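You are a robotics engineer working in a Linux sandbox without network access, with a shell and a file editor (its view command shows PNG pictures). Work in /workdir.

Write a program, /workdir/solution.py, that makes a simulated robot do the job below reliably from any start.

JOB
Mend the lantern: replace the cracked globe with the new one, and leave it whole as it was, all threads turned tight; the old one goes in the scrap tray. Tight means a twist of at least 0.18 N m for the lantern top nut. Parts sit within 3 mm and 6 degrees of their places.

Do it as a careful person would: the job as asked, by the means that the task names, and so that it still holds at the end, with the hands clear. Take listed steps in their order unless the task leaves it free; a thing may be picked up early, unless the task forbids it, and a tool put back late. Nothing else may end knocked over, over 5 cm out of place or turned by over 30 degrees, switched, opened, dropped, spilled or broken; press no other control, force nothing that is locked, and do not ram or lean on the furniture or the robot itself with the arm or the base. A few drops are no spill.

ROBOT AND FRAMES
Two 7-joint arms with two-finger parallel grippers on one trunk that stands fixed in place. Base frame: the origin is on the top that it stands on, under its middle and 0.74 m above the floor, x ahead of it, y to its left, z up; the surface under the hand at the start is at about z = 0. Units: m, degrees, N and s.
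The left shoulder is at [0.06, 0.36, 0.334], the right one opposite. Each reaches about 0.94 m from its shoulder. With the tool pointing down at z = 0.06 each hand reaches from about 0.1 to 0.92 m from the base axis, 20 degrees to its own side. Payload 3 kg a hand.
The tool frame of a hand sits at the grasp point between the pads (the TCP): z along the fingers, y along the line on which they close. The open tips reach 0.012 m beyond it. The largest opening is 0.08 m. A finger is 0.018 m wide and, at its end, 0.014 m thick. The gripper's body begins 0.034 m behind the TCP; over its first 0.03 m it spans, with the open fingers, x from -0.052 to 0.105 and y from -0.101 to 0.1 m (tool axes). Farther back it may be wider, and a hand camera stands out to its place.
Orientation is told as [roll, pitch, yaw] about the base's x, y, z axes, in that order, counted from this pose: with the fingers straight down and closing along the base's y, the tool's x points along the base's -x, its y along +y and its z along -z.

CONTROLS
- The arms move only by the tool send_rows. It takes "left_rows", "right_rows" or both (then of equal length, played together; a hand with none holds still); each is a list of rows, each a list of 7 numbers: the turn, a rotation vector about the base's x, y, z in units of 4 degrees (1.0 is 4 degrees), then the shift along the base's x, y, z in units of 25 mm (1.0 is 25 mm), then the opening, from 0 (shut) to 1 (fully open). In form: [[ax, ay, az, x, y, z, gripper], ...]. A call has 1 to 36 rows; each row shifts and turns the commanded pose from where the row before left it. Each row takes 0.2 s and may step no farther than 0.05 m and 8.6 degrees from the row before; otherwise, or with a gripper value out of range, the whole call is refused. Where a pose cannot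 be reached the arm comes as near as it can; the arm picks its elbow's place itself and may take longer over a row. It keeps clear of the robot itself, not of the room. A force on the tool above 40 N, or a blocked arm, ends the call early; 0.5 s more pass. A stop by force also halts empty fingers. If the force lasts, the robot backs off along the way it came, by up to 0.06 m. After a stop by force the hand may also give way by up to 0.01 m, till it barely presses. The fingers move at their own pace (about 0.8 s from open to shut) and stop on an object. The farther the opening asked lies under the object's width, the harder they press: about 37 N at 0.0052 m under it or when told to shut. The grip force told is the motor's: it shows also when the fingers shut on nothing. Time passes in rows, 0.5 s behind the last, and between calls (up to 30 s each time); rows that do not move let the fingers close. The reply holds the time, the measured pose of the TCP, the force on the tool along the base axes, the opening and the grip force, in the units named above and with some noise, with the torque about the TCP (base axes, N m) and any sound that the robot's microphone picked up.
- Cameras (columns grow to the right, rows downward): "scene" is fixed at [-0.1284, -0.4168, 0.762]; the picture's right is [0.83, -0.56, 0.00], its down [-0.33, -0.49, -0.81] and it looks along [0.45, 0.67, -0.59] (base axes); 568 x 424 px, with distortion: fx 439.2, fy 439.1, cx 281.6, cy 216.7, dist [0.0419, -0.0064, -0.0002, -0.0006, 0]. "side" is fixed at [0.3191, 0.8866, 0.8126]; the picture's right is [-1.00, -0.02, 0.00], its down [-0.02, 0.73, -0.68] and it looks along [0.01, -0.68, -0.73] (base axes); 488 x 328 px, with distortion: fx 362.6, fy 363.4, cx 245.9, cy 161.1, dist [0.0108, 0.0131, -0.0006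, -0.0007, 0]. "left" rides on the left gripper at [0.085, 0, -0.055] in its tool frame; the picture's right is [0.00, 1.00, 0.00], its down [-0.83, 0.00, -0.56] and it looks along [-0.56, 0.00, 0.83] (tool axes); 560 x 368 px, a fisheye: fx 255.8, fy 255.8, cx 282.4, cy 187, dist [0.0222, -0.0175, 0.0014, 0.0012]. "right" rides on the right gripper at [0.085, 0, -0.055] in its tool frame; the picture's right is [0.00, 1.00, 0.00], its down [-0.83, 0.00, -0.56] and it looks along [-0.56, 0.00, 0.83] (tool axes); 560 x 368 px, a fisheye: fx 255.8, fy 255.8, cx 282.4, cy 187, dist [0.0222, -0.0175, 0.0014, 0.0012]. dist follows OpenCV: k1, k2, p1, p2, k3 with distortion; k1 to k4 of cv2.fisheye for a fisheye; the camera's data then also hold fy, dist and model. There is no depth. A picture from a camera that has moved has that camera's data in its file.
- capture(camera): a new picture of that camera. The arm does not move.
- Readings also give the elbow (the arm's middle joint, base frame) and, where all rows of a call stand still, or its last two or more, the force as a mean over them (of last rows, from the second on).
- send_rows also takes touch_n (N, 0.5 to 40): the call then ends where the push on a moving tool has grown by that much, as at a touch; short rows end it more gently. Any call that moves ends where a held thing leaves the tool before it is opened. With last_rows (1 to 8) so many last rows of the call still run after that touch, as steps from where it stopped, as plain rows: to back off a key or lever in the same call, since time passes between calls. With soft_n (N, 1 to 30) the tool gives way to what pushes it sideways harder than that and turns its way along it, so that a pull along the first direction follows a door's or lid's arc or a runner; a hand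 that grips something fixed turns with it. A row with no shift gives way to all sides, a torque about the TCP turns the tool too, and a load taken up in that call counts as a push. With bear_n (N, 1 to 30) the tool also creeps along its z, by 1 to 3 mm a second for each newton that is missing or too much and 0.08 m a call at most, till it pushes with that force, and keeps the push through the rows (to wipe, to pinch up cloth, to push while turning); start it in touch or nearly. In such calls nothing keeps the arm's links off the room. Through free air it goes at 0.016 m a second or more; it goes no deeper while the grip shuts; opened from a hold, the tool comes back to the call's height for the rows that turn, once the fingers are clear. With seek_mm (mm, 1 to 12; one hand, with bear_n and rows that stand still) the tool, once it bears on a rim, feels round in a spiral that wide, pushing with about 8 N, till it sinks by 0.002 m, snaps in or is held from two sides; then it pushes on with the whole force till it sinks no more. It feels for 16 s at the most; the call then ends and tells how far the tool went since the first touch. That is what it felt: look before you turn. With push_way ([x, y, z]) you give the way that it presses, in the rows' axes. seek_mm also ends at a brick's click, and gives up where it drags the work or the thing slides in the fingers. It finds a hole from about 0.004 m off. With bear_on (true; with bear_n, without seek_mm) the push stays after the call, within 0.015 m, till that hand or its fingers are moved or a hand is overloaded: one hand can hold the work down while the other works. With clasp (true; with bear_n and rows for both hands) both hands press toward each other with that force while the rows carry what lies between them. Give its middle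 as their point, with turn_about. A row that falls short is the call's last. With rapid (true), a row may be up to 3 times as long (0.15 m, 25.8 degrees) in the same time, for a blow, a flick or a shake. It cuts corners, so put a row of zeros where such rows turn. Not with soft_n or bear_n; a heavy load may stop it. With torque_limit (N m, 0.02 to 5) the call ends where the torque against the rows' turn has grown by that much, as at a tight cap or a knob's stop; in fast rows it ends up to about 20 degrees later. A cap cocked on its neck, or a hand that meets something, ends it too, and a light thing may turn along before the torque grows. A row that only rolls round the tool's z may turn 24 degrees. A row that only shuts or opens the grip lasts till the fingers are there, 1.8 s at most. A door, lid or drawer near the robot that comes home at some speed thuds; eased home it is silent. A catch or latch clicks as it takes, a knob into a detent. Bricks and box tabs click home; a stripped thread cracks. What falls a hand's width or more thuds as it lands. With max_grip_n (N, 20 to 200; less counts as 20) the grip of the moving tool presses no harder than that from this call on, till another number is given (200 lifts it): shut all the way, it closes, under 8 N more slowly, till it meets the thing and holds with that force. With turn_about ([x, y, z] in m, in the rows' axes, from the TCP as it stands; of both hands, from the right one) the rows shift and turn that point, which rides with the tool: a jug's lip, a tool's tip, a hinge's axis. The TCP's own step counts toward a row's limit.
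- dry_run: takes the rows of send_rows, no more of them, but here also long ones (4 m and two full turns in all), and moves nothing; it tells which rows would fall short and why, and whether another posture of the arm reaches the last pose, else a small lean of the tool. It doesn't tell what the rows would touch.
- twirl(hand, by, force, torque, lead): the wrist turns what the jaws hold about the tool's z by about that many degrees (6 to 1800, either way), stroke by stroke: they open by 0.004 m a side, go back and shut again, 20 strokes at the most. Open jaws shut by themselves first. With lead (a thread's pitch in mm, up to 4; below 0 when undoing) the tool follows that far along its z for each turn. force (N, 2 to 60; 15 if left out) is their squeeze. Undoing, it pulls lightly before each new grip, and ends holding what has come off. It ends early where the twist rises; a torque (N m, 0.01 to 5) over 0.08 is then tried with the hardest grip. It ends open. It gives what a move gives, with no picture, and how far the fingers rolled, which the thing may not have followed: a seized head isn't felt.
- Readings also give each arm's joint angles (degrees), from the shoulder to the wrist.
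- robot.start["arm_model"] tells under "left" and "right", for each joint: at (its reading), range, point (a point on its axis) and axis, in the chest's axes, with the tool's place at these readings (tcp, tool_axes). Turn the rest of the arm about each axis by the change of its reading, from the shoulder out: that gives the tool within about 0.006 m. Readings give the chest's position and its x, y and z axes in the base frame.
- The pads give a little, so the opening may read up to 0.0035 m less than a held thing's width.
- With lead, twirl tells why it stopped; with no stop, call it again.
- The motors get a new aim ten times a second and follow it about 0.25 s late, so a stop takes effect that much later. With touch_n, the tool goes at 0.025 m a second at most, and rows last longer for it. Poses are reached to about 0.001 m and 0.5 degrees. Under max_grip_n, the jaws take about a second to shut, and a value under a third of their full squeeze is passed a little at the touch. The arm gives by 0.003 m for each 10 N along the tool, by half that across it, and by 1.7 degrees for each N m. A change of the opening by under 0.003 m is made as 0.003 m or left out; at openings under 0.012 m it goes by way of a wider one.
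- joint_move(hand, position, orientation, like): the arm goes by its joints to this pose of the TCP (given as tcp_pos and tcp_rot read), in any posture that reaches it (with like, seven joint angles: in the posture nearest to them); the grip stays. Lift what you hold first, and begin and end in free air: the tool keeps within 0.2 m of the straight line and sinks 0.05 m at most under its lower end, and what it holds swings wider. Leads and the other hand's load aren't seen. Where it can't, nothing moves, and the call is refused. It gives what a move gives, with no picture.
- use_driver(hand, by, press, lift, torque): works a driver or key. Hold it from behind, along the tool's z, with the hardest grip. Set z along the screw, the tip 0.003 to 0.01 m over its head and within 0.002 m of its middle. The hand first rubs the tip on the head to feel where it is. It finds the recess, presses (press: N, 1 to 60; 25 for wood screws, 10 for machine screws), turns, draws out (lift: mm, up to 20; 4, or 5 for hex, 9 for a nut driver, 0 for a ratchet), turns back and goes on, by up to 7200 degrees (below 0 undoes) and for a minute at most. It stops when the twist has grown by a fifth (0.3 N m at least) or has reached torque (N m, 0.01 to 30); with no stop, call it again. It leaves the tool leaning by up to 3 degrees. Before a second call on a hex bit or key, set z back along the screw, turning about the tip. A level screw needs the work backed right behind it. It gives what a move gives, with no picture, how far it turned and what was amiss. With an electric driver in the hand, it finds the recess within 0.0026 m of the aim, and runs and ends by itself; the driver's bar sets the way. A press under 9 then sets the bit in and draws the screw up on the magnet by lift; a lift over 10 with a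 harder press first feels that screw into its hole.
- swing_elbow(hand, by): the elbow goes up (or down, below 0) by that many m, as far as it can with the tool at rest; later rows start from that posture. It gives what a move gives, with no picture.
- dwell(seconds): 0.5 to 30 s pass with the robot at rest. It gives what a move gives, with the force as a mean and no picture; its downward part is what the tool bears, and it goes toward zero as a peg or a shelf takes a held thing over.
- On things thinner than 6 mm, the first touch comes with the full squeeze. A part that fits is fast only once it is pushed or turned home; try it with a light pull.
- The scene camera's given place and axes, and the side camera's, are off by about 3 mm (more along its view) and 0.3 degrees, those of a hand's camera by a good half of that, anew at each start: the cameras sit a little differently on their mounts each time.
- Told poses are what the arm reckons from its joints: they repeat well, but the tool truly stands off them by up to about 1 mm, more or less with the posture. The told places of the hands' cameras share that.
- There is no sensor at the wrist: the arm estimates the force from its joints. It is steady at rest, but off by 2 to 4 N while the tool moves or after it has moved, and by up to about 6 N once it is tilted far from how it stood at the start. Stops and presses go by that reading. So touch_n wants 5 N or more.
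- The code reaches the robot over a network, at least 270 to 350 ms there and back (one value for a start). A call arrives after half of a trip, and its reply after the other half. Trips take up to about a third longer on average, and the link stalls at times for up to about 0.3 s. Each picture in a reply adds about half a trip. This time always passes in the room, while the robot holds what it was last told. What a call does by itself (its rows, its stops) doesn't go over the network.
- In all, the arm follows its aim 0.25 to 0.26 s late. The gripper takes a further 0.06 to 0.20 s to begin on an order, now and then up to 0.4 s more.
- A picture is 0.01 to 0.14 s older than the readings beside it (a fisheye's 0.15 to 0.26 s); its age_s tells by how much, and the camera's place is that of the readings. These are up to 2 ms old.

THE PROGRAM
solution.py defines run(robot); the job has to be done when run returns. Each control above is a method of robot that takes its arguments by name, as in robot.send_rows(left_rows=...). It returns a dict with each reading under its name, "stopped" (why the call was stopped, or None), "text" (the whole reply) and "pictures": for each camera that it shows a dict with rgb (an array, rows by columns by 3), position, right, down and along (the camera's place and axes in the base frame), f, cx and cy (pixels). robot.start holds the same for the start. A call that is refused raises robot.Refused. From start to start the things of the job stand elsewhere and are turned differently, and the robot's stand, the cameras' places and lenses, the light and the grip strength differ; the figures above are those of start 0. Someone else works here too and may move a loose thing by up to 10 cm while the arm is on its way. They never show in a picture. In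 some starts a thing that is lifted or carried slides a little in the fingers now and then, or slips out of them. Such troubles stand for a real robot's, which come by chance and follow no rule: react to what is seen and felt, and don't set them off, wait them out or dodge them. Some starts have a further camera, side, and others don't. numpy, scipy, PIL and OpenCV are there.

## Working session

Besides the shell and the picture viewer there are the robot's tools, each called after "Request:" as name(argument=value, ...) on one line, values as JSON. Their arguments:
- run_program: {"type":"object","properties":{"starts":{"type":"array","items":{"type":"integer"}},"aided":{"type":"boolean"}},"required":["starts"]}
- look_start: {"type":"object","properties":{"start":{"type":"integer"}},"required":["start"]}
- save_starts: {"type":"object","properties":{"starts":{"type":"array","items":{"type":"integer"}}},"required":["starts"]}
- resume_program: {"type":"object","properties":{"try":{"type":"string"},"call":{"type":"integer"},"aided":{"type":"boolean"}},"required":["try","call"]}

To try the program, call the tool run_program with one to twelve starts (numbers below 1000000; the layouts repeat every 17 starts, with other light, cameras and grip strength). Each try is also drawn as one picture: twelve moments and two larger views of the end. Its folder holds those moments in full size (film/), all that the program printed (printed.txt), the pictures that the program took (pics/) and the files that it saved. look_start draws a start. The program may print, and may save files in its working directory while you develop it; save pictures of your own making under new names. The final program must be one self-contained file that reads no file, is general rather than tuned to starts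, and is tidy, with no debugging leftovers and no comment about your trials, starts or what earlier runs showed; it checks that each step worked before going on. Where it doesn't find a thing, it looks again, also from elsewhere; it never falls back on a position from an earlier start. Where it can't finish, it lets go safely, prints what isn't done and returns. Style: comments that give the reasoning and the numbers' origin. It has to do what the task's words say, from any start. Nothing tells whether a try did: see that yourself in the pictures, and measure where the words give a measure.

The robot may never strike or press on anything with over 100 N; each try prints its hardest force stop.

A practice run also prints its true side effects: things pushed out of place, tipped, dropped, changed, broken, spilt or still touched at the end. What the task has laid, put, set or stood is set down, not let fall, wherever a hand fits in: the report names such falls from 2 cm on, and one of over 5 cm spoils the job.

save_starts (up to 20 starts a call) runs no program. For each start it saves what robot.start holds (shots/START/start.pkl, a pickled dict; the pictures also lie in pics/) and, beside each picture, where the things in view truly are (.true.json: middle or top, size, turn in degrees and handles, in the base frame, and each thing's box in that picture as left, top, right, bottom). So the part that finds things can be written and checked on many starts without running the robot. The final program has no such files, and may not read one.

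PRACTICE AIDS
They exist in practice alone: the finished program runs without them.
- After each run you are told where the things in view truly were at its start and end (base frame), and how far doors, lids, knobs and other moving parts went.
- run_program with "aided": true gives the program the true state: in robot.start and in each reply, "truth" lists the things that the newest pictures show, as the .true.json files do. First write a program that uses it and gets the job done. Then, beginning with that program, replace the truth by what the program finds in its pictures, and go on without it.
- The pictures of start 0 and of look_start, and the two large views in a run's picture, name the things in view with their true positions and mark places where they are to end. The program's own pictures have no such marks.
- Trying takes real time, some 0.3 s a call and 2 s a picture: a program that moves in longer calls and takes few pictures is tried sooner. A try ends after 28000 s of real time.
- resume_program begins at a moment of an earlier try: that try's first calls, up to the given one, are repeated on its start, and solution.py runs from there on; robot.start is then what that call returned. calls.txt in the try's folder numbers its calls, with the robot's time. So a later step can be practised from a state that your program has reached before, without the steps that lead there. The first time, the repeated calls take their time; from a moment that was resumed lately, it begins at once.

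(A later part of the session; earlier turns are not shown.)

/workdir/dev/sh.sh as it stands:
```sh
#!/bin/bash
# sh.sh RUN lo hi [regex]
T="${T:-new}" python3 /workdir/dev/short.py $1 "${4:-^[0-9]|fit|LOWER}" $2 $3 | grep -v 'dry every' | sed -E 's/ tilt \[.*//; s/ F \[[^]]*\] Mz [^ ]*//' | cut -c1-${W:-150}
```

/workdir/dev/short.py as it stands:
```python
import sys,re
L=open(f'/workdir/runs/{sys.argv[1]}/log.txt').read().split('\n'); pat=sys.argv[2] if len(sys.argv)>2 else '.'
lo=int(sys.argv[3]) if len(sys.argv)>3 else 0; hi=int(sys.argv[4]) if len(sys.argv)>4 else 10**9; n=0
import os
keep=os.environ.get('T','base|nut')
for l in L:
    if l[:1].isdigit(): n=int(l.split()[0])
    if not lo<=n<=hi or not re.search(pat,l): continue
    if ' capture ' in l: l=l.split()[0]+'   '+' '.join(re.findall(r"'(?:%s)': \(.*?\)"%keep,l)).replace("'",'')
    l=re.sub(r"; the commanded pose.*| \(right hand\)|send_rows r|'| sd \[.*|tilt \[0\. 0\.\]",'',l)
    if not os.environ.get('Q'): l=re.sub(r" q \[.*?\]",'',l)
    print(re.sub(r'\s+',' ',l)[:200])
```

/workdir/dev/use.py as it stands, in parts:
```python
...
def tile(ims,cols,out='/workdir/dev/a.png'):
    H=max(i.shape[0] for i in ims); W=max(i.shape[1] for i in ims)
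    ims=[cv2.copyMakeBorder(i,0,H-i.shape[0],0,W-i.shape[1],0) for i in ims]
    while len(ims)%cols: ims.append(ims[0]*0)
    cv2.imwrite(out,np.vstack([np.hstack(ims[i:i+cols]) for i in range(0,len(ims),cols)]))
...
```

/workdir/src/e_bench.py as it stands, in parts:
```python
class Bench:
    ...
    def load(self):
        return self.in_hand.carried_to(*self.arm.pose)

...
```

```bash
cd /workdir; grep -n STEP runs/031_start95/log.txt | cut -c1-330 | tail -8; echo; dev/sh.sh 031_start95 325 470 '^[0-9]+ capture|fit|STEP' | head -120
```

```text
338:STEP put_aside right held hood stack ['old globe', 'ring'] trouble None {'base': [319.7, 145.2, 0.2], 'old globe': [319.7, 145.2, 77.2], 'ring': [319.7, 145.2, 141.2], 'tray': [273.8, -61.3, 0.0], 'new globe': [246.7, 343.0, 0.3], 'nut': [500.2, -33.1, 0.1]}
353:STEP pick right held None stack ['old globe', 'ring'] trouble None {'base': [319.7, 145.2, 0.2], 'old globe': [319.7, 145.2, 77.2], 'ring': [319.7, 145.2, 141.2], 'tray': [273.8, -61.3, 0.0], 'new globe': [246.7, 343.0, 0.3], 'nut': [500.2, -33.1, 0.1], 'hood': [479.1, -174.7, 0.1]}
368:STEP put_aside right held ring stack ['old globe'] trouble None {'base': [319.8, 145.8, 0.1], 'old globe': [319.8, 145.8, 77.1], 'tray': [273.8, -61.3, 0.0], 'new globe': [246.7, 343.0, 0.3], 'nut': [500.2, -33.1, 0.1], 'hood': [479.1, -174.7, 0.1]}
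383:STEP pick right held None stack ['old globe'] trouble None {'base': [319.8, 145.8, 0.1], 'old globe': [319.8, 145.8, 77.1], 'tray': [273.8, -61.3, 0.0], 'new globe': [246.7, 343.0, 0.3], 'nut': [500.2, -33.1, 0.1], 'hood': [479.1, -174.7, 0.1], 'ring': [439.1, 46.8, 0.6]}
400:STEP scrap right held old globe stack [] trouble None {'base': [319.5, 145.4, 0.8], 'tray': [273.8, -61.3, 0.0], 'new globe': [246.7, 343.0, 0.3], 'nut': [500.2, -33.1, 0.1], 'hood': [479.1, -174.7, 0.1], 'ring': [439.1, 46.8, 0.6]}
415:STEP pick right held None stack [] trouble None {'base': [319.5, 145.4, 0.8], 'tray': [273.8, -61.3, 0.0], 'new globe': [246.7, 343.0, 0.3], 'nut': [500.2, -33.1, 0.1], 'hood': [479.1, -174.7, 0.1], 'ring': [439.1, 46.8, 0.6], 'old globe': [273.7, -61.1, 4.4]}
438:STEP back_off right held None stack [] trouble Unfinished('the new globe is not where it was') {'base': [319.5, 145.4, 0.8], 'tray': [273.8, -61.3, 0.0], 'new globe': [246.7, 343.0, 0.3], 'nut': [500.2, -33.1, 0.1], 'hood': [479.1, -174.7, 0.1], 'ring': [439.1, 46.8, 0.6], 'old globe': [273.7, -61.1, 4.4]}
442:STEP search right held None stack [] trouble None {'base': [319.5, 145.4, 0.8], 'tray': [273.8, -61.3, 0.0], 'new globe': [246.7, 343.0, 0.3], 'nut': [500.2, -33.1, 0.1], 'hood': [479.1, -174.7, 0.1], 'ring': [439.1, 46.8, 0.6], 'old globe': [273.7, -61.1, 4.4]}

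327 new: (245, 342, 35, -81, 0)
 fit [OLD_GLOBE] dof 3 share 0.93 157 at [273.63 -60.07 54.28] d [-0.25 0.85 0.22] 
332 new: (245, 342, 35, -81, 0)
 fit [OLD_GLOBE] dof 3 share 0.96 161 at [273.72 -61.12 4.45] d [-0.56 -0. 0.45] 
STEP pick right held None stack [] trouble None {base: [319.5, 145.4, 0.8], tray: [273.8, -61.3, 0.0], new globe: [246.7, 343.0, 0.3], nut: [500.2, -3
343 new: (245, 342, 35, -81, 0)
349 new: (245, 342, 35, -81, 0)
 fit [NEW_GLOBE] dof 3 share 0.53 106 at [247.86 342.98 1.67] d [ 1.11 -0.02 1.41] 
 fit [NEW_GLOBE] dof 3 share 0.53 106 at [247.83 342.98 1.65] d [-3.92 -0.02 1.39] 
 fit [NEW_GLOBE] dof 3 share 0.53 106 at [247.81 342.98 1.63] d [ 1.06 -5.02 1.37] 
 fit [NEW_GLOBE] dof 3 share 0.53 106 at [247.81 342.98 1.63] d [ 6.06 -0.02 1.38] 
 fit [NEW_GLOBE] dof 3 share 0.53 106 at [247.86 342.98 1.67] d [1.11 4.97 1.41] 
STEP back_off right held None stack [] trouble Unfinished(the new globe is not where it was) {base: [319.5, 145.4, 0.8], tray: [273.8, -61.3, 0.0], ne
STEP search right held None stack [] trouble None {base: [319.5, 145.4, 0.8], tray: [273.8, -61.3, 0.0], new globe: [246.7, 343.0, 0.3], nut: [500.2, 
357 new: (245, 342, 35, -81, 0)
 fit [NEW_GLOBE] dof 3 share 1.00 39 at [246.64 342.96 0. ] d [-0.11 -0.04 0. ] 
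 fit [NEW_GLOBE] dof 3 share 1.00 39 at [246.64 342.96 -0. ] d [ 2.89 2.96 -0. ] 
 fit [NEW_GLOBE] dof 3 share 0.20 44 at [317.05 140.26 77.8 ] d [-2.45 -5.19 -0.01] 
364 new: (245, 342, 35, -81, 0)
368 new: (245, 342, 35, -81, 0)
372 new: (245, 342, 35, -81, 0)
376 new: (245, 342, 35, -81, 0)
380 new: (245, 342, 35, -81, 0)
 fit [NEW_GLOBE] dof 3 share 0.88 33 at [244.66 343.19 0.18] d [-0.34 -1.81 0.18] 
 fit [NEW_GLOBE] dof 3 share 0.88 33 at [244.73 343.15 0.19] d [-3.27 4.15 0.19] 
 fit [LYING_GLOBE] dof 4 share 0.70 10 at [525.28 451.1 27.99] d [10.25 -8.66 -0.01]
 fit [LYING_GLOBE] dof 4 share 0.41 239 at [ 626.16 -464.69 27.86] d [ 0.14 -3.96 -0.14]
 fit [LYING_GLOBE] dof 4 share 0.43 249 at [ 678.22 -465.64 27.89] d [-8.09 1.43 -0.11]
 fit [LYING_GLOBE] dof 4 share 0.48 248 at [ 654. -482.15 28.02] d [ 2.65 -0.84 0.02]
 fit [NEW_GLOBE] dof 3 share 0.42 104 at [319.07 141.5 78.02] d [-0.43 -3.95 0.21] 
386 new: (245, 342, 35, -81, 0)
393 new: (245, 342, 35, -81, 0)
400 new: (245, 342, 35, -81, 0)
407 new: (245, 342, 35, -81, 0)
 fit [NEW_GLOBE] dof 3 share 0.42 104 at [319.07 141.5 78.02] d [-0.43 -3.95 0.21] 
414 new: (245, 342, 35, -81, 0)
 fit [NEW_GLOBE] dof 3 share 0.00 0 at [265.14 431.48 -0. ] d [-2.36 -1.02 -0. ] 
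 fit [NEW_GLOBE] dof 3 share 1.00 14 at [245.12 343.01 0. ] d [0.12 0.51 0. ] 
 fit [NEW_GLOBE] dof 3 share 1.00 14 at [245.11 343. 0. ] d [3.11 3.5 0. ] 
 fit [NEW_GLOBE] dof 3 share 0.00 0 at [263.03 420.96 0. ] d [-1.47 0.46 0. ] 
 fit [LYING_GLOBE] dof 4 share 0.39 173 at [ 737.53 -497.08 28. ] d [ 1.55 -7.84 0. ]
 fit [LYING_GLOBE] dof 4 share 0.45 182 at [ 737.18 -462.2 28.08] d [-4.06 11.07 0.08]
 fit [LYING_GLOBE] dof 4 share 0.46 206 at [ 718.12 -467.93 28.07] d [-3.38 7.38 0.07]
 fit [LYING_GLOBE] dof 4 share 0.47 161 at [ 699.61 -466.67 28.06] d [ 0.61 -3.67 0.06]
 fit [NEW_GLOBE] dof 3 share 0.55 75 at [319.08 141.59 78.09] d [-0.42 -3.86 0.28] 
422 new: (245, 342, 35, -81, 0)
426 new: (245, 342, 35, -81, 0)
430 new: (245, 342, 35, -81, 0)
434 new: (245, 342, 35, -81, 0)
 fit [NEW_GLOBE] dof 3 share 0.19 257 at [319.14 141.57 78.23] d [-0.36 -3.88 0.42] 
441 new: (245, 342, 35, -81, 0)
 fit [NEW_GLOBE] dof 3 share 1.00 14 at [245.12 343.01 0. ] d [0.12 0.51 0. ] 
 fit [NEW_GLOBE] dof 3 share 0.00 0 at [265.14 431.48 -0. ] d [-2.36 -1.02 -0. ] 
 fit [NEW_GLOBE] dof 3 share 0.16 25 at [-15.19 224.82 0.01] d [2.31 9.82 0.01] 
 fit [NEW_GLOBE] dof 3 share 0.18 50 at [226.82 292.61 -0.02] d [-0.68 0.11 -0.02] 
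 fit [NEW_GLOBE] dof 3 share 1.00 14 at [245.14 342.94 0.03] d [-3.36 14.44 0.03] 
 fit [NEW_GLOBE] dof 3 share 1.00 14 at [245.11 343. 0. ] d [3.11 3.5 0. ] 
 fit [LYING_GLOBE] dof 4 share 0.39 92 at [774.39 236.01 28.06] d [ 4.91 11.24 0.06]
 fit [LYING_GLOBE] dof 4 share 0.50 98 at [771.22 231.42 27.99] d [ 5.49 8.7 -0.01]
 fit [LYING_GLOBE] dof 4 share 0.45 89 at [705.71 240.66 27.91] d [-2.79 7.66 -0.09]
 fit [LYING_GLOBE] dof 4 share 0.51 69 at [759.37 231.44 28.01] d [ 8.84 -2.32 0.01]
 fit [NEW_GLOBE] dof 3 share 0.72 57 at [319.08 141.55 78.06] d [-0.42 -3.9 0.25] 
447 new: (245, 342, 35, -81, 0)
451 new: (245, 342, 35, -81, 0)
455 new: (245, 342, 35, -81, 0)
462 new: (245, 342, 35, -81, 0)
 fit [NEW_GLOBE] dof 3 share 0.22 239 at [318.92 141.71 78.08] d [-0.58 -3.74 0.27] 
```

```bash
cd /workdir; cat dev/t23.py dev/t21.py dev/t26.py; cat dev/use.py
```

```text
exec(open('/workdir/dev/use.py').read())
import sys
def showfits(run,ns,pick='best'):
    F=pickle.load(open(f'/workdir/runs/{run}/fits.pkl','rb')); ims=[]
    for n in ns:
        fs=[f for f in F if f['views']==[n]]; f=max(fs,key=lambda f:f['share']); m=Mount(); m.error=f['mount']
        d=pickle.load(open(f'/workdir/runs/{run}/v{n:04d}.pkl','rb')); s=d['state']; h=min(('left','right'),key=lambda h:np.linalg.norm(np.array(s[h+'_tcp_pos'])-d['pic']['position']))
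        v=ldv(f'/workdir/runs/{run}/v{n:04d}.pkl',m,h); B=[Body(globals()[s],*p) for s,p in zip(f['shapes'],f['poses'])]
        im=overlay(v,B,[Body(globals()[s],a,b) for s,a,b in f['others']],size=500,pad=25); cv2.putText(im,'%d %.2f'%(n,f['share']),(5,20),0,0.6,(0,255,255),1); ims.append(im)
    return ims
if __name__=='__main__':
    tile(showfits(sys.argv[1],[int(x) for x in sys.argv[2:]]),3)
exec(open('/workdir/dev/use.py').read())
import re,ast
def state(run,start,upto):
    j=replay(run,start,upto); n=0
    for l in open(f'/workdir/runs/{run}/log.txt'):
        if l[:1].isdigit(): n=int(l.split()[0])
        if n>upto: break
        if l.startswith('STEP'): last=l
    m=re.match(r"STEP (\S+) (\w+) held (.*?) stack (\[.*?\]) trouble (.*?) (\{.*)",last)
    if m[2]!=j.arm.side: j.arm,j.other=j.other,j.arm
    j.stack=ast.literal_eval(m[4]); j.things={n:Body({'base':BASE,'tray':TRAY}.get(n) or PARTS[n].shape,np.array(f)*MM) for n,f in ast.literal_eval(m[6]).items()}
    j.arm.aim=j.arm.pose
    return j
def why(j,pose,rise,opening,ignore):
    joints=[None]; mg=99
    poses=[(pose[0]+s*rise*UP,pose[1]) for s in (0,0.4,1)]
    for p,a in poses:
        q,r=j.arm.inverse(p,a,joints[-1]); joints.append(q); mg=min(mg,r)
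    return '%d/%d'%(mg,1e3*j.clearance(poses,joints[1:],opening,ignore))
if __name__=='__main__':
    j=state('028_start61',61,547); print(np.degrees(j.arm.limits).T, np.degrees(j.other.limits).T)
    for sl in (0,15): print(sl,[why(j,p,0.05,0.058,['hood']) for p in j.grips('hood',[sl])])
    a=show_room(j)
    j=state('028_start52',52,519)
    for sl in (-25,-15,0,15,30,45,50): print(sl,[why(j,p,0.05,0.07,['ring']) for p in j.grips('ring',[sl])])
    b=show_room(j)
    j=state('028_start56',56,480); c=show_room(j)
    tile([a,b,c],3)
exec(open('/workdir/dev/t21.py').read().split("if __name__")[0])
import sys,time
KEY={'nut':'lantern top nut','hood':'lantern hood','ring':None,'new globe':'new globe','old globe':None,'base':'gas lantern base'}
def side(f):
    d=pickle.load(open(f,'rb')); s=d['state']; return min(('left','right'),key=lambda h:np.linalg.norm(np.array(s[h+'_tcp_pos'])-d['pic']['position']))
def one(run):
    L=open(f'/workdir/runs/{run}/log.txt').read().split('\n'); F=pickle.load(open(f'/workdir/runs/{run}/fits.pkl','rb')); out=[]
    n=0; cur=None; name=None; jobs=[]
    for l in L:
        if l[:1].isdigit():
            n=int(l.split()[0])
            if cur is not None and ' capture ' in l: cur[2].append(n)
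        if l.startswith('STEP'):
            m=re.search(r"Unfinished\('the (.*?) (is not where|slipped)",l)
            if m: name=m[1]
            cur=None
            if l.split()[1]=='search': cur=[name,n,[],l]; jobs.append(cur)
    for name,n,vs,l in jobs:
        m=re.match(r"STEP (\S+) (\w+) held (.*?) stack (\[.*?\]) trouble (.*?) (\{.*)",l)
        j=Job(FakeRobot(pickle.load(open('/workdir/shots/0/start.pkl','rb'))))
        j.stack=ast.literal_eval(m[4]); j.things={k:Body({'base':BASE,'tray':TRAY}.get(k) or PARTS[k].shape,np.array(f)*MM) for k,f in ast.literal_eval(m[6]).items()}
        mt=Mount(); mt.error=[f for f in F if f['views'] and f['views'][0]==vs[0]][0]['mount']
        V=[ldv(f'/workdir/runs/{run}/v{k:04d}.pkl',mt,m[2]) for k in vs[:4]]; t=time.time()
        last=j.things[name].middle; ok=j.spot(name,V,Plan(last,0.2)); T=V[-1].truth
        key=[k for k in T if {'old globe':'cracked','base':'base'}.get(name,name) in k and (name!='new globe' or 'new' in k)][0]
        out.append('%s %d %s was %s -> %s %s true %s %.0fs'%(run,n,name,(last[:2]*1e3).round(),ok,(j.things[name].middle*1e3).round(),T[key]['centre'],time.time()-t))
    return '\n'.join(out)
if __name__=='__main__':
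    from multiprocessing import Pool
    runs=[r.split('/')[-2] for r in sorted(glob.glob('/workdir/runs/%s_start*/fits.pkl'%sys.argv[1]))]
    with Pool(2) as p: print(*[x for x in p.map(one,runs) if x],sep='\n')
import glob,pickle,os
_src=''.join(open(f).read()+'\n\n' for f in sorted(glob.glob('/workdir/src/[a-y]_*.py')))
exec(compile(_src,'src','exec'),globals())
np.set_printoptions(precision=2,suppress=True,linewidth=200)
def rpy2R(rpy): return Rotation.from_euler('xyz',rpy,degrees=True).as_matrix()@FINGERS_DOWN
def ldv(f,mount=None,h='right'):
    d=pickle.load(open(f,'rb')); s=d['state']
    hand=(np.array(s[h+'_tcp_pos']),rpy2R(s[h+'_tcp_rot']),s[h+'_grip_width']) if h+'_tcp_pos' in s else None
    v=View(d['pic'],mount,hand); v.truth=d['truth']; return v
def overlay(v,bodies,others=(),sc=3,pad=12,reach=2,size=None):
    px=[];fo=[]
    for b in bodies:
        p,w,k=outline_points(v,b,[*bodies,*others])
        if len(p): px.append(v.project(p)); f,a,c=find_edges(v,p,w,k,reach); fo.append((np.linalg.norm(f-px[-1],axis=1)<0.8)&(c>6))
    if not px: return cv2.resize(v.rgb[:,:,::-1].astype(np.uint8),(size or 400,size or 400))
    px=np.concatenate(px); ok=np.concatenate(fo); lo=np.maximum(px.min(0)-pad,0).astype(int); hi=(px.max(0)+pad).astype(int)
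    im=v.rgb[lo[1]:hi[1],lo[0]:hi[0],::-1].astype(np.uint8)
    if size: sc=size/max(im.shape[:2])
    im=cv2.resize(im,None,fx=sc,fy=sc,interpolation=cv2.INTER_CUBIC)
    for p,o in zip(px,ok): cv2.circle(im,tuple(np.round(((p-lo+0.5)*sc-0.5)*16).astype(int)),20,(0,255,0) if o else (0,0,255),-1,cv2.LINE_AA,4)
    return im
def tile(ims,cols,out='/workdir/dev/a.png'):
    H=max(i.shape[0] for i in ims); W=max(i.shape[1] for i in ims)
    ims=[cv2.copyMakeBorder(i,0,H-i.shape[0],0,W-i.shape[1],0) for i in ims]
    while len(ims)%cols: ims.append(ims[0]*0)
    cv2.imwrite(out,np.vstack([np.hstack(ims[i:i+cols]) for i in range(0,len(ims),cols)]))
class FakeRobot:
    def __init__(s,start): s.start=start
def replay(run,start,upto=10**9,side='right'):
    """A Job with the room carved from a run's pictures."""
    st=pickle.load(open(f'/workdir/shots/{start%17}/start.pkl','rb')); j=Job(FakeRobot(st))
    for p in st['pictures'].values():
        if p.get('model')!='fisheye': j.room.carve(View(p))
    for f in sorted(glob.glob(f'/workdir/runs/{run}/v*.pkl')):
        if int(f[-8:-4])>upto: break
        d=pickle.load(open(f,'rb')); s=d['state']; h=min(('left','right'),key=lambda h:np.linalg.norm(np.array(s[h+'_tcp_pos'])-d['pic']['position']))
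        j.room.carve(ldv(f,None,h)); j.arm.readings.update(s)
    j.arm.aim=j.arm.pose
    for n,k,sh in(('base','gas lantern base',BASE),('new globe','new globe',NEW_GLOBE),('tray','scrap tray',TRAY)):
        t=d['truth'][k]; j.things[n]=Body(sh,np.array(t['centre'])*[1,1,0]); j.room.forget(j.things[n].foot,sh.radius+0.025)
    return j
def show_room(j):
    j.room.gap(np.zeros((1,3))); H=((j.room.gaps<0)*j.room.points[...,2]).max(2)
    return cv2.resize(cv2.applyColorMap((H/0.28*255).astype(np.uint8)[::-1,::-1],cv2.COLORMAP_JET),None,fx=5,fy=5,interpolation=0)
```

```bash
cd /workdir; cat > dev/t40.py <<'E'
exec(open('/workdir/dev/t23.py').read().split("if __name__")[0])
run=sys.argv[1]; ims=[]
for n in sys.argv[2:]:
    d=pickle.load(open(f'/workdir/runs/{run}/v{int(n):04d}.pkl','rb')); im=np.ascontiguousarray(np.asarray(d['pic']['rgb'])[:,:,::-1]); cv2.putText(im,n,(5,20),0,0.6,(0,255,255),1); ims.append(im)
tile(ims,3,'/workdir/dev/b.png')
E
python3 dev/t23.py 031_start95 349 357; python3 dev/t40.py 031_start95 343 349 357 364 380 414; sed -n 415,470p runs/031_start95/log.txt | cut -c1-200 | grep -v fit
```

```text
STEP pick right held None stack [] trouble None {'base': [319.5, 145.4, 0.8], 'tray': [273.8, -61.3, 0.0], 'new globe': [246.7, 343.0, 0.3], 'nut': [500.2, -33.1, 0.1], 'hood': [479.1, -174.7, 0.1], '
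333 dry every row is in reach
334 t553.0 send_rows r 6  [0.2735, -0.0607, 0.3059] [0.0, 44.9, 39.2] F [0.4, 0.8, 0.1] Mz 0.24 w 0.0794 0.1 q [24, -1, 26, 123, 8, 102, 9] 
335 dry every row is in reach
336 t557.8 send_rows r 18  [0.315, 0.2529, 0.3049] [0.0, 8.3, 142.4] F [0.9, 0.0, 0.6] Mz -0.07 w 0.0794 0.0 q [37, 29, 41, 90, -27, 73, -59] 
337 t559.2 swing_elbow r 0 {'by': 0.2} [0.315, 0.2528, 0.3053] [-0.2, 8.3, 142.2] F [0.6, -0.3, -0.1] Mz 0.03 w 0.0794 0.1 q [44, 26, 32, 90, -22, 71, -61] right hand out of reach, approached as far a
338 dry every row is in reach
339 t561.2 send_rows r 4  [0.3239, 0.3217, 0.3051] [0.4, -0.1, 165.4] F [0.9, -1.5, 0.9] Mz -0.02 w 0.0794 0.1 q [46, 41, 35, 69, -22, 77, -86] 
340 t562.6 swing_elbow r 0 {'by': 0.2} [0.324, 0.3218, 0.3047] [0.3, 0.0, 165.2] F [0.6, -0.9, -0.4] Mz -0.05 w 0.0794 0.1 q [53, 38, 24, 70, -15, 75, -89] right hand out of reach, approached as far a
341 dry every row is in reach
342 t564.1 send_rows r 1  [0.3243, 0.3226, 0.3045] [0.0, -0.4, 165.2] F [0.6, -0.3, -0.7] Mz 0.0 w 0.0794 0.0 q [53, 38, 24, 70, -15, 75, -90] 
343 capture right {'base': (319, 145, 99, -63, 0), 'new': (245, 342, 35, -81, 0), 'ring': (438, 46, 11, -34, 0), 'hood': (478, -175, 13, -102, 0), 'nut': (499, -34, 7, -145, 0), 'cra': (272, -62, 39, 
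344 dry every row is in reach
345 dry every row is in reach
346 t567.7 send_rows r 5  [0.2467, 0.3433, 0.3049] [-0.3, -25.0, -179.6] F [1.5, -0.1, 0.7] Mz 0.0 w 0.0794 0.0 q [49, 47, 34, 61, 0, 84, -105] 
347 dry every row is in reach
348 t570.2 send_rows r 6  [0.2474, 0.3434, 0.1088] [-0.5, -25.1, -179.6] F [0.7, -0.2, 0.3] Mz 0.07 w 0.0794 0.0 q [50, 58, 30, 71, -2, 65, -110] 
349 capture right {'base': (319, 145, 99, -63, 0), 'new': (245, 342, 35, -81, 0), 'hood': (478, -175, 13, -102, 0), 'nut': (499, -34, 7, -145, 0), 'cra': (272, -62, 39, -101, 0), 'tray': (270, -60, 15
STEP back_off right held None stack [] trouble Unfinished('the new globe is not where it was') {'base': [319.5, 145.4, 0.8], 'tray': [273.8, -61.3, 0.0], 'new globe': [246.7, 343.0, 0.3], 'nut': [500.
350 t571.9 send_rows r 1  [0.2471, 0.3431, 0.1085] [-0.4, -25.1, -179.7] F [0.8, -0.3, 0.1] Mz -0.06 w 0.0794 0.0 q [50, 58, 30, 71, -2, 65, -110] 
351 t573.0 send_rows r 1  [0.247, 0.3431, 0.1085] [-0.4, -25.1, -179.7] F [0.7, -0.2, 0.3] Mz -0.06 w 0.0794 0.1 q [50, 58, 30, 71, -2, 65, -110] 
352 t574.4 send_rows r 3  [0.2466, 0.3428, 0.1389] [-0.4, -25.1, -179.7] F [1.1, -0.6, -0.8] Mz -0.03 w 0.0794 0.0 q [49, 55, 31, 71, -1, 67, -109] 
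STEP search right held None stack [] trouble None {'base': [319.5, 145.4, 0.8], 'tray': [273.8, -61.3, 0.0], 'new globe': [246.7, 343.0, 0.3], 'nut': [500.2, -33.1, 0.1], 'hood': [479.1, -174.7, 0.1],
353 dry every row is in reach
354 t576.7 send_rows r 5  [0.2471, 0.3427, 0.3051] [-0.4, -25.0, -179.7] F [0.7, -0.3, -0.9] Mz 0.09 w 0.0794 0.0 q [49, 46, 34, 61, 0, 84, -105] 
355 dry every row is in reach
356 t579.2 send_rows r 6  [0.3239, 0.3228, 0.305] [0.2, 0.0, 164.9] F [1.3, -0.3, -0.2] Mz -0.01 w 0.0794 0.0 q [53, 38, 24, 70, -15, 75, -89] 
357 capture right {'base': (319, 145, 99, -63, 0), 'new': (245, 342, 35, -81, 0), 'ring': (438, 46, 11, -34, 0), 'hood': (478, -175, 13, -102, 0), 'nut': (499, -34, 7, -145, 0), 'cra': (272, -62, 39, 
358 dry every row is in reach
359 t581.8 send_rows r 3  [0.3236, 0.3226, 0.3794] [0.2, 0.0, 164.9] F [0.3, -0.7, -0.5] Mz -0.02 w 0.0794 0.0 q [55, 38, 24, 58, -15, 86, -90] 
360 dry every row is in reach
361 t586.6 send_rows r 18  [0.477, -0.0443, 0.38] [0.1, 23.1, 49.5] F [1.7, 0.0, 0.3] Mz 0.0 w 0.0794 0.1 q [35, 9, 4, 98, -4, 96, -10] 
362 dry every row is in reach
363 t588.6 send_rows r 3  [0.5025, -0.1058, 0.3799] [-0.1, 26.9, 30.1] F [0.7, 0.5, 0.0] Mz 0.16 w 0.0794 0.0 q [31, 10, -1, 96, 0, 101, 0] 
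364 capture right {'base': (319, 145, 99, -63, 0), 'new': (245, 342, 35, -81, 0), 'ring': (438, 46, 11, -34, 0), 'hood': (478, -175, 13, -102, 0), 'nut': (499, -34, 7, -145, 0), 'cra': (272, -62, 39, 
365 dry every row is in reach
366 dry every row is in reach
367 t592.0 send_rows r 6  [0.3167, -0.054, 0.3804] [0.0, 26.7, 50.2] F [1.5, -0.7, 0.1] Mz -0.03 w 0.0794 0.1 q [40, -10, 10, 120, 1, 96, -2] 
368 capture right {'base': (319, 145, 99, -63, 0), 'new': (245, 342, 35, -81, 0), 'ring': (438, 46, 11, -34, 0), 'hood': (478, -175, 13, -102, 0), 'nut': (499, -34, 7, -145, 0), 'cra': (272, -62, 39, 
369 dry every row is in reach
370 dry every row is in reach
371 t595.6 send_rows r 7  [0.3419, 0.169, 0.38] [-0.2, 27.1, 62.0] F [0.0, -0.6, 0.1] Mz -0.01 w 0.0794 0.0 q [53, 29, 13, 69, -5, 110, 3] 
372 capture right {'base': (319, 145, 99, -63, 0), 'new': (245, 342, 35, -81, 0), 'ring': (438, 46, 11, -34, 0), 'hood': (478, -175, 13, -102, 0), 'nut': (499, -34, 7, -145, 0), 'cra': (272, -62, 39, 
373 dry every row is in reach
374 dry every row is in reach
375 t601.1 send_rows r 16  [0.4609, -0.3608, 0.3793] [0.1, 27.0, 0.0] F [0.2, 0.0, -0.3] Mz 0.05 w 0.0794 0.1 q [16, -10, -15, 120, -2, 97, 2] 
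376 capture right {'base': (319, 145, 99, -63, 0), 'new': (245, 342, 35, -81, 0), 'ring': (438, 46, 11, -34, 0), 'hood': (478, -175, 13, -102, 0), 'nut': (499, -34, 7, -145, 0), 'cra': (272, -62, 39, 
377 dry every row is in reach
```

View /workdir/dev/a.png

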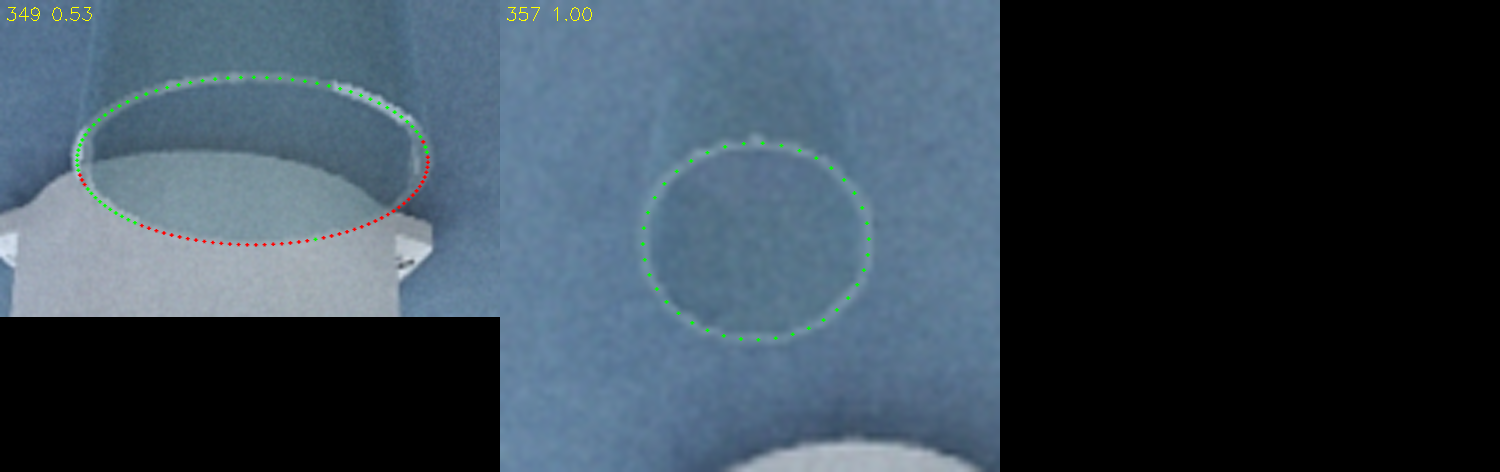

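View /workdir/dev/b.png

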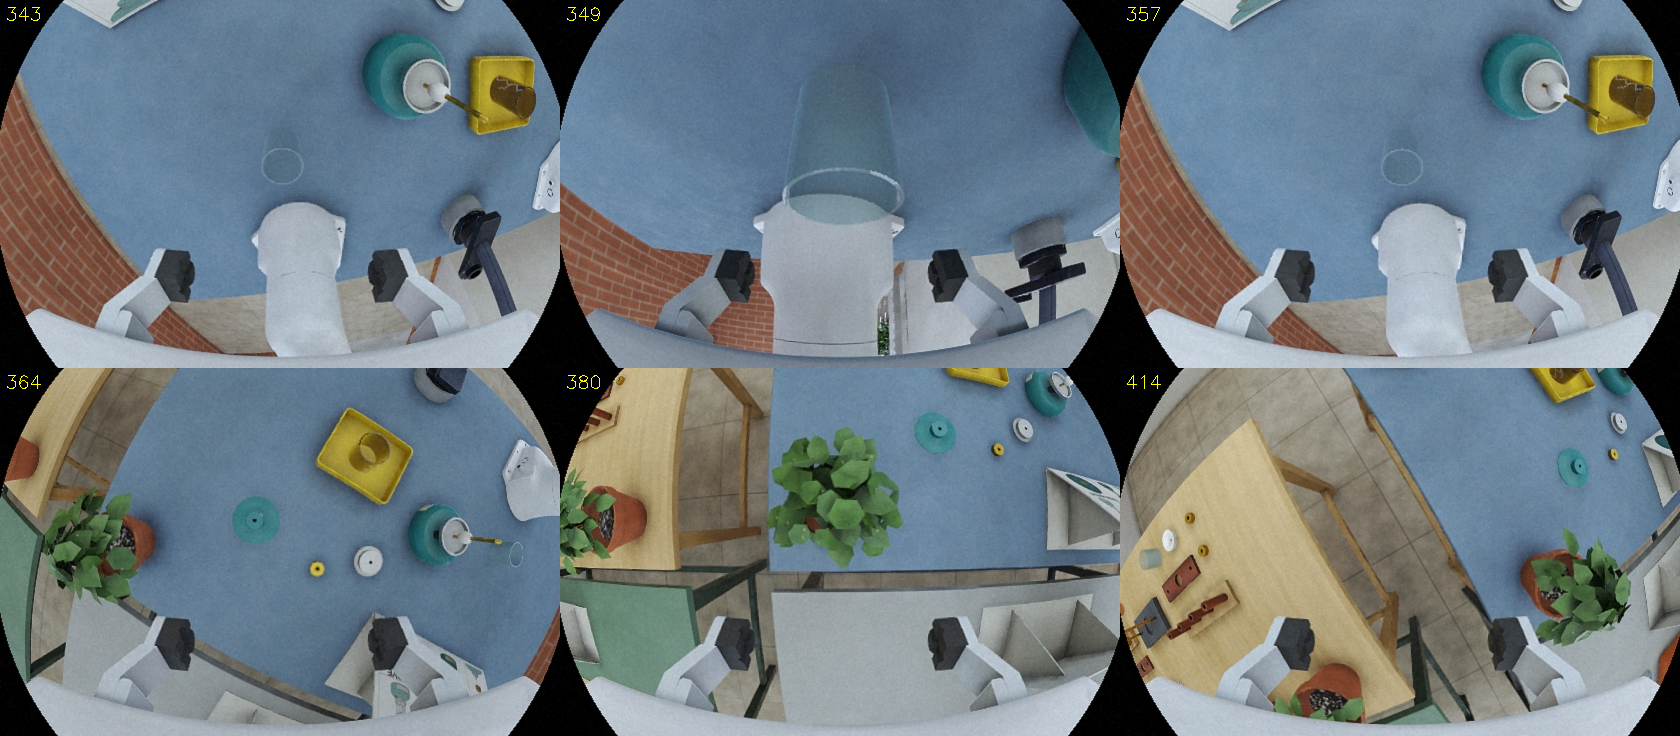

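```bash
cd /workdir; grep -n STEP runs/031_start94/log.txt | cut -c1-140 | tail -16; echo; W=170 dev/sh.sh 031_start94 385 530 '^[0-9]+ |fit|STEP|LOWER' | grep -v 'dry ' | head -130
```

```text
393:STEP put_aside right held hood stack ['old globe', 'ring'] trouble None {'base': [273.1, 79.7, -0.0], 'old globe': [273.1, 79.7, 77.0], 
408:STEP pick right held None stack ['old globe', 'ring'] trouble None {'base': [273.1, 79.7, -0.0], 'old globe': [273.1, 79.7, 77.0], 'ring
423:STEP put_aside right held ring stack ['old globe'] trouble None {'base': [273.2, 79.9, -0.3], 'old globe': [273.2, 79.9, 76.7], 'tray': 
438:STEP pick right held None stack ['old globe'] trouble None {'base': [273.2, 79.9, -0.3], 'old globe': [273.2, 79.9, 76.7], 'tray': [255.
454:STEP scrap right held old globe stack [] trouble None {'base': [273.5, 79.6, 0.6], 'tray': [255.9, -151.6, 0.0], 'new globe': [382.4, 63
469:STEP pick right held None stack [] trouble None {'base': [273.5, 79.6, 0.6], 'tray': [255.9, -151.6, 0.0], 'new globe': [382.4, 63.4, 0.
500:STEP put_aside right held new globe stack [] trouble None {'base': [273.5, 79.6, 0.6], 'tray': [255.9, -151.6, 0.0], 'nut': [492.6, -159
516:STEP pick right held None stack [] trouble None {'base': [273.5, 79.6, 0.6], 'tray': [255.9, -151.6, 0.0], 'nut': [492.6, -159.9, 0.2], 
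531:STEP seat right held new globe stack [] trouble None {'base': [273.5, 79.6, 0.6], 'tray': [255.9, -151.6, 0.0], 'nut': [492.6, -159.9, 0
532:STEP back_off right held new globe stack [] trouble NoWay('the right hand finds no clear way to [0.27 0.08 0.14]') {'base': [273.5, 79.6
534:STEP put_aside right held new globe stack [] trouble None {'base': [273.5, 79.6, 0.6], 'tray': [255.9, -151.6, 0.0], 'nut': [492.6, -159
549:STEP change_arms right held None stack [] trouble None {'base': [273.5, 79.6, 0.6], 'tray': [255.9, -151.6, 0.0], 'nut': [492.6, -159.9,
556:STEP calibrate left held None stack [] trouble None {'base': [273.5, 79.6, 0.6], 'tray': [255.9, -151.6, 0.0], 'nut': [492.6, -159.9, 0.
604:STEP pick left held None stack [] trouble None {'base': [274.1, 81.4, 0.4], 'tray': [255.9, -151.6, 0.0], 'nut': [492.6, -159.9, 0.2], '
616:STEP back_off left held None stack [] trouble Unfinished('the new globe is not where it was') {'base': [274.1, 81.4, 0.4], 'tray': [255.
620:STEP search left held None stack [] trouble None {'base': [274.1, 81.4, 0.4], 'tray': [255.9, -151.6, 0.0], 'nut': [492.6, -159.9, 0.2],

385 t648.5 6 [0.2557, -0.1511, 0.1122] [0.1, 44.9, 61.8] w 0.0801 0.0 
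386 new: (383, 65, 35, -108, 0)
 fit [OLD_GLOBE] dof 3 share 0.94 168 at [ 255.77 -150.94 4.5 ] d [-0.61 -0.35 0.5 ] 
STEP pick right held None stack [] trouble None {base: [273.5, 79.6, 0.6], tray: [255.9, -151.6, 0.0], new globe: [382.4, 63.4, 0.5], nut: [492.6, -159.9, 0.2], hood: [43
388 t651.6 6 [0.2553, -0.1508, 0.3047] [0.1, 44.7, 61.8] w 0.0801 0.1 
390 t656.4 18 [0.3188, 0.1123, 0.3045] [-0.1, 0.2, -37.4] w 0.0801 0.1 
391 new: (383, 65, 35, -108, 0)
394 t661.1 12 [0.3344, -0.0011, 0.3047] [-0.1, -0.2, 52.9] w 0.0801 0.1 
395 new: (383, 65, 35, -108, 0)
398 t665.8 12 [0.4464, 0.0146, 0.3048] [0.2, 0.0, 142.7] w 0.0801 0.1 
399 new: (383, 65, 35, -108, 0)
402 t670.4 12 [0.4303, 0.1263, 0.3048] [0.2, 0.0, -127.3] w 0.0801 0.2 
403 new: (383, 65, 35, -108, 0)
406 t674.4 6 [0.3818, 0.0629, 0.305] [-0.2, 15.2, -157.2] w 0.0801 0.2 
408 t676.8 6 [0.3822, 0.0626, 0.1069] [0.0, 15.0, -157.1] w 0.0801 0.1 
409 new: (383, 65, 35, -108, 0)
 fit [NEW_GLOBE] dof 3 share 1.00 90 at [382.19 64.17 0.64] d [-0.25 0.8 0.11] 
410 t678.4 1 [0.3819, 0.0642, 0.1076] [-0.1, 15.0, -157.1] w 0.0801 0.1 
411 t681.3 10 {touch_n: 8} [0.382, 0.0644, 0.0577] [-0.1, 15.0, -157.2] w 0.0801 0.1 
412 t683.4 1 {max_grip_n: 20} [0.3819, 0.0644, 0.0577] [-0.1, 15.0, -157.1] w 0.0558 18.5 
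413 new: (383, 65, 35, -108, 0)
 fit [NEW_GLOBE] dof 3 share 0.87 85 at [382.03 63.99 0.8 ] d [-0. -0.57 0.16]
414 t686.0 6 [0.3816, 0.0637, 0.0875] [-0.1, 15.0, -157.2] w 0.0558 18.4 
STEP put_aside right held new globe stack [] trouble None {base: [273.5, 79.6, 0.6], tray: [255.9, -151.6, 0.0], nut: [492.6, -159.9, 0.2], hood: [434.1, -80.2, 0.5], rin
416 t690.3 6 [0.3812, 0.0636, 0.2876] [-0.1, 15.0, -157.1] w 0.0558 18.4 
418 t693.7 10 [0.5944, -0.2006, 0.2873] [0.1, 14.9, 166.6] w 0.0558 18.5 
420 t703.0 6 {touch_n: 12} [0.5935, -0.1996, 0.0862] [0.0, 14.9, 166.7] w 0.0558 18.1 
421 new: (594, -200, 64, -144, 0)
 fit [NEW_GLOBE] dof 3 share 0.83 86 at [ 593.57 -200.68 29.23] d [ 0.33 -0.61 -0.06]
422 t704.7 1 [0.5934, -0.1996, 0.0864] [0.0, 14.9, 166.7] w 0.0558 18.4 
423 t709.2 18 {touch_n: 6} [0.5939, -0.1993, 0.0578] [0.0, 14.9, 166.7] w 0.0558 18.1 stopped in row 18: the force on the tool changed by as much as was asked
LOWER new globe 0.8 in_hand [-14.34 1.04 55.13]
424 t710.5 1 [0.5939, -0.1993, 0.0577] [0.0, 14.9, 166.7] w 0.0798 0.1 
425 t712.4 5 [0.5935, -0.1995, 0.1072] [0.0, 14.9, 166.7] w 0.0798 0.0 
426 new: (595, -199, 35, -144, 0)
 fit [NEW_GLOBE] dof 3 share 1.00 90 at [ 594.27 -200.5 -0.01] d [ 0.3 -0.11 -0.01] 
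STEP pick right held None stack [] trouble None {base: [273.5, 79.6, 0.6], tray: [255.9, -151.6, 0.0], nut: [492.6, -159.9, 0.2], hood: [434.1, -80.2, 0.5], ring: [494.1,
429 t716.0 6 [0.5942, -0.2005, 0.1079] [-0.2, 45.0, 151.6] w 0.0798 0.0 
430 t718.9 swing_elbow r 0 {by: 0.2} [0.5939, -0.2006, 0.1076] [0.0, 45.1, 151.4] w 0.0798 0.0 right hand out of reach, approached as far as the arm can: row 1
432 t720.3 1 [0.5952, -0.2002, 0.1087] [0.0, 45.1, 151.9] w 0.0798 0.0 
433 new: (595, -199, 35, -144, 0)
 fit [NEW_GLOBE] dof 3 share 1.00 84 at [ 594.09 -200.57 0.33] d [-0.18 -0.07 0.34] 
434 t722.0 1 [0.5945, -0.2005, 0.1081] [0.0, 45.1, 151.9] w 0.0798 0.0 
435 t724.8 10 {touch_n: 8} [0.5944, -0.2006, 0.0582] [0.0, 45.1, 151.9] w 0.0798 0.1 
436 t726.8 1 {max_grip_n: 20} [0.5943, -0.2007, 0.0583] [0.0, 45.1, 151.9] w 0.0558 18.3 
437 new: (595, -200, 35, -144, 0)
 fit [NEW_GLOBE] dof 3 share 1.00 86 at [ 593.71 -201.03 0.52] d [-0.37 -0.44 0.19]
438 t729.4 5 [0.5942, -0.2002, 0.0882] [0.0, 45.1, 151.9] w 0.0558 18.3 
STEP seat right held new globe stack [] trouble None {base: [273.5, 79.6, 0.6], tray: [255.9, -151.6, 0.0], nut: [492.6, -159.9, 0.2], hood: [434.1, -80.2, 0.5], ring: [4
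STEP back_off right held new globe stack [] trouble NoWay(the right hand finds no clear way to [0.27 0.08 0.14]) {base: [273.5, 79.6, 0.6], tray: [255.9, -151.6, 0.0], nu
439 t732.1 3 [0.5934, -0.2004, 0.1185] [0.0, 45.0, 151.9] w 0.0558 18.6 
STEP put_aside right held new globe stack [] trouble None {base: [273.5, 79.6, 0.6], tray: [255.9, -151.6, 0.0], nut: [492.6, -159.9, 0.2], hood: [434.1, -80.2, 0.5], rin
442 t742.3 7 [0.4141, -0.1805, 0.1183] [0.1, 45.1, 102.1] w 0.0558 18.5 
444 t743.8 1 [0.4143, -0.1807, 0.0878] [0.1, 45.1, 102.1] w 0.0558 18.7 
445 new: (414, -181, 64, 166, 0)
 fit [NEW_GLOBE] dof 3 share 0.99 89 at [ 413.59 -181.53 29.81] d [-0.01 -1.05 -0.21]
446 t745.5 1 [0.4145, -0.1798, 0.0877] [0.1, 45.1, 102.2] w 0.0558 18.6 
447 t749.9 18 {touch_n: 6} [0.4148, -0.1799, 0.0586] [0.1, 45.1, 102.1] w 0.0558 18.7 stopped in row 17: the force on the tool changed by as much as was asked
LOWER new globe 0.6 in_hand [-40.61 0.79 41.4 ]
448 t751.3 1 [0.4148, -0.1799, 0.0586] [0.1, 45.1, 102.1] w 0.0798 0.0 
449 t753.2 5 [0.414, -0.1793, 0.1091] [0.1, 45.0, 102.2] w 0.0798 0.0 
450 new: (415, -180, 35, 166, 0)
 fit [NEW_GLOBE] dof 3 share 1.00 84 at [ 414.34 -180.75 0.42] d [ 0.25 -0.02 0.42] 
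STEP change_arms right held None stack [] trouble None {base: [273.5, 79.6, 0.6], tray: [255.9, -151.6, 0.0], nut: [492.6, -159.9, 0.2], hood: [434.1, -80.2, 0.5], ring: 
452 t757.0 9 [0.4144, -0.1797, 0.4207] [0.1, 44.9, 101.7] w 0.0798 0.0 
454 t761.6 17 [0.4655, -0.4688, 0.4199] [-0.1, 27.2, -15.4] w 0.0798 0.0 
455 t766.4 joint_move r 0 [-0.1974, -0.8053, 0.7052] [0.1, 0.2, -119.9] w 0.0798 0.0 
456 t770.7 joint_move l 0 [0.5097, 0.3598, 0.4502] [0.0, 26.9, 0.1] w 0.0801 0.0 
STEP calibrate left held None stack [] trouble None {base: [273.5, 79.6, 0.6], tray: [255.9, -151.6, 0.0], nut: [492.6, -159.9, 0.2], hood: [434.1, -80.2, 0.5], ring: [49
459 t775.9 send_rows l 16 [0.2727, 0.0801, 0.4502] [0.3, 0.1, -97.9] w 0.0801 0.1 
460 t777.3 swing_elbow l 0 {by: 0.2} [0.2728, 0.0802, 0.4502] [0.3, 0.2, -97.8] w 0.0801 0.1 left hand out of reach, approached as far as the arm can: row 1
462 t779.8 send_rows l 5 [0.2731, 0.0794, 0.2905] [-0.2, -0.1, -97.8] w 0.0801 0.1 
463 new: (415, -180, 35, 166, 0)
465 t781.9 swing_elbow l 0 {by: 0.2} [0.2732, 0.0794, 0.2907] [-0.2, -0.1, -97.8] w 0.0801 0.0 left hand out of reach, approached as far as the arm can: row 1
467 t786.2 send_rows l 15 [0.2734, 0.0794, 0.2904] [0.0, 0.0, 147.3] w 0.0801 0.1 
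469 t788.0 send_rows l 2 [0.2735, 0.0797, 0.2457] [0.0, 0.0, 147.3] w 0.0801 0.1 
470 new: (415, -180, 35, 166, 0)
472 t790.1 send_rows l 1 [0.2734, 0.08, 0.2507] [0.0, 0.1, 147.3] w 0.0801 0.1 
474 t794.1 send_rows l 14 [0.2729, 0.0796, 0.2504] [0.0, 35.1, -142.5] w 0.0801 0.1 
475 t795.4 swing_elbow l 0 {by: 0.2} [0.273, 0.0795, 0.2503] [0.0, 35.0, -142.6] w 0.0801 0.2 left hand out of reach, approached as far as the arm can: row 1
477 t796.8 send_rows l 1 [0.2737, 0.0798, 0.2515] [0.1, 34.9, -142.5] w 0.0801 0.0 
478 new: (415, -180, 35, 166, 0)
480 t799.4 swing_elbow l 0 {by: 0.2} [0.2737, 0.0799, 0.2513] [0.0, 35.0, -142.5] w 0.0801 0.0 left hand out of reach, approached as far as the arm can: row 1
482 t801.9 send_rows l 7 [0.2741, 0.0795, 0.2506] [0.2, -0.1, -123.0] w 0.0801 0.0 
484 t803.4 send_rows l 1 [0.2734, 0.0791, 0.2403] [0.2, 0.0, -123.1] w 0.0801 0.0 
485 new: (415, -180, 35, 166, 0)
488 t808.0 send_rows l 12 [0.2737, 0.0789, 0.2402] [0.2, 0.0, -32.4] w 0.0801 0.0 
489 new: (415, -180, 35, 166, 0)
492 t812.1 send_rows l 9 [0.2734, 0.079, 0.2407] [0.0, -0.3, 37.4] w 0.0801 0.0 
493 t813.5 swing_elbow l 0 {by: 0.2} [0.2736, 0.0793, 0.2403] [0.1, -0.3, 37.2] w 0.0801 0.0 left hand out of reach, approached as far as the arm can: row 1
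495 t814.9 send_rows l 1 [0.2736, 0.0793, 0.2403] [0.2, 0.2, 37.2] w 0.0801 0.0 
496 new: (415, -180, 35, 166, 0)
498 t817.1 send_rows l 1 [0.2736, 0.0793, 0.2507] [0.1, 0.2, 37.2] w 0.0801 0.0 
499 t818.2 swing_elbow l 0 {by: 0.2} [0.2737, 0.0793, 0.2505] [0.2, 0.2, 37.2] w 0.0801 0.1 left hand out of reach, approached as far as the arm can: row 1
501 t821.2 send_rows l 9 [0.2733, 0.0799, 0.2505] [-0.1, 30.0, -2.7] w 0.0801 0.0 
502 new: (415, -180, 35, 166, 0)
 fit [BASE] dof 3 share 0.89 2682 at [274.06 81.37 0.41] d [ 0.54 1.81 -0.16] 
STEP pick left held None stack [] trouble None {base: [274.1, 81.4, 0.4], tray: [255.9, -151.6, 0.0], nut: [492.6, -159.9, 0.2], hood: [434.1, -80.2, 0.5], ring: [494.1, 
505 t826.1 send_rows l 9 [0.4154, -0.1807, 0.2502] [0.0, 45.0, -26.5] w 0.0801 0.0 
507 t828.4 send_rows l 5 [0.4145, -0.181, 0.1097] [-0.4, 45.1, -26.9] w 0.0801 0.1 
508 new: (353, -238, 35, 175, 0)
 fit [NEW_GLOBE] dof 3 share 0.00 83 at [ 414.38 -180.07 0.42] d [0.04 0.69 0. ] 
 fit [NEW_GLOBE] dof 3 share 0.00 83 at [ 422.44 -179.34 0.43] d [3.09 1.41 0. ] 
 fit [NEW_GLOBE] dof 3 share 0.01 83 at [ 416.04 -169.82 0.43] d [1.69 5.93 0. ] 
 fit [NEW_GLOBE] dof 3 share 0.00 83 at [ 409.45 -179.28 0.42] d [0.1 1.47 0. ] 
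 fit [NEW_GLOBE] dof 3 share 0.00 83 at [ 414.34 -185.75 0.42] d [ 0. -0. 0.] 
STEP back_off left held None stack [] trouble Unfinished(the new globe is not where it was) {base: [274.1, 81.4, 0.4], tray: [255.9, -151.6, 0.0], nut: [492.6, -159.9, 0.
509 t830.0 send_rows l 1 [0.4144, -0.1808, 0.1102] [-0.3, 45.0, -26.9] w 0.0801 0.0 
510 t831.1 send_rows l 1 [0.4143, -0.1808, 0.1101] [-0.3, 45.0, -26.9] w 0.0801 0.0 
511 t832.8 send_rows l 4 [0.4143, -0.1803, 0.1406] [-0.3, 45.0, -26.9] w 0.0801 0.0 
STEP search left held None stack [] trouble None {base: [274.1, 81.4, 0.4], tray: [255.9, -151.6, 0.0], nut: [492.6, -159.9, 0.2], hood: [434.1, -80.2, 0.5], ring: [494.1
```

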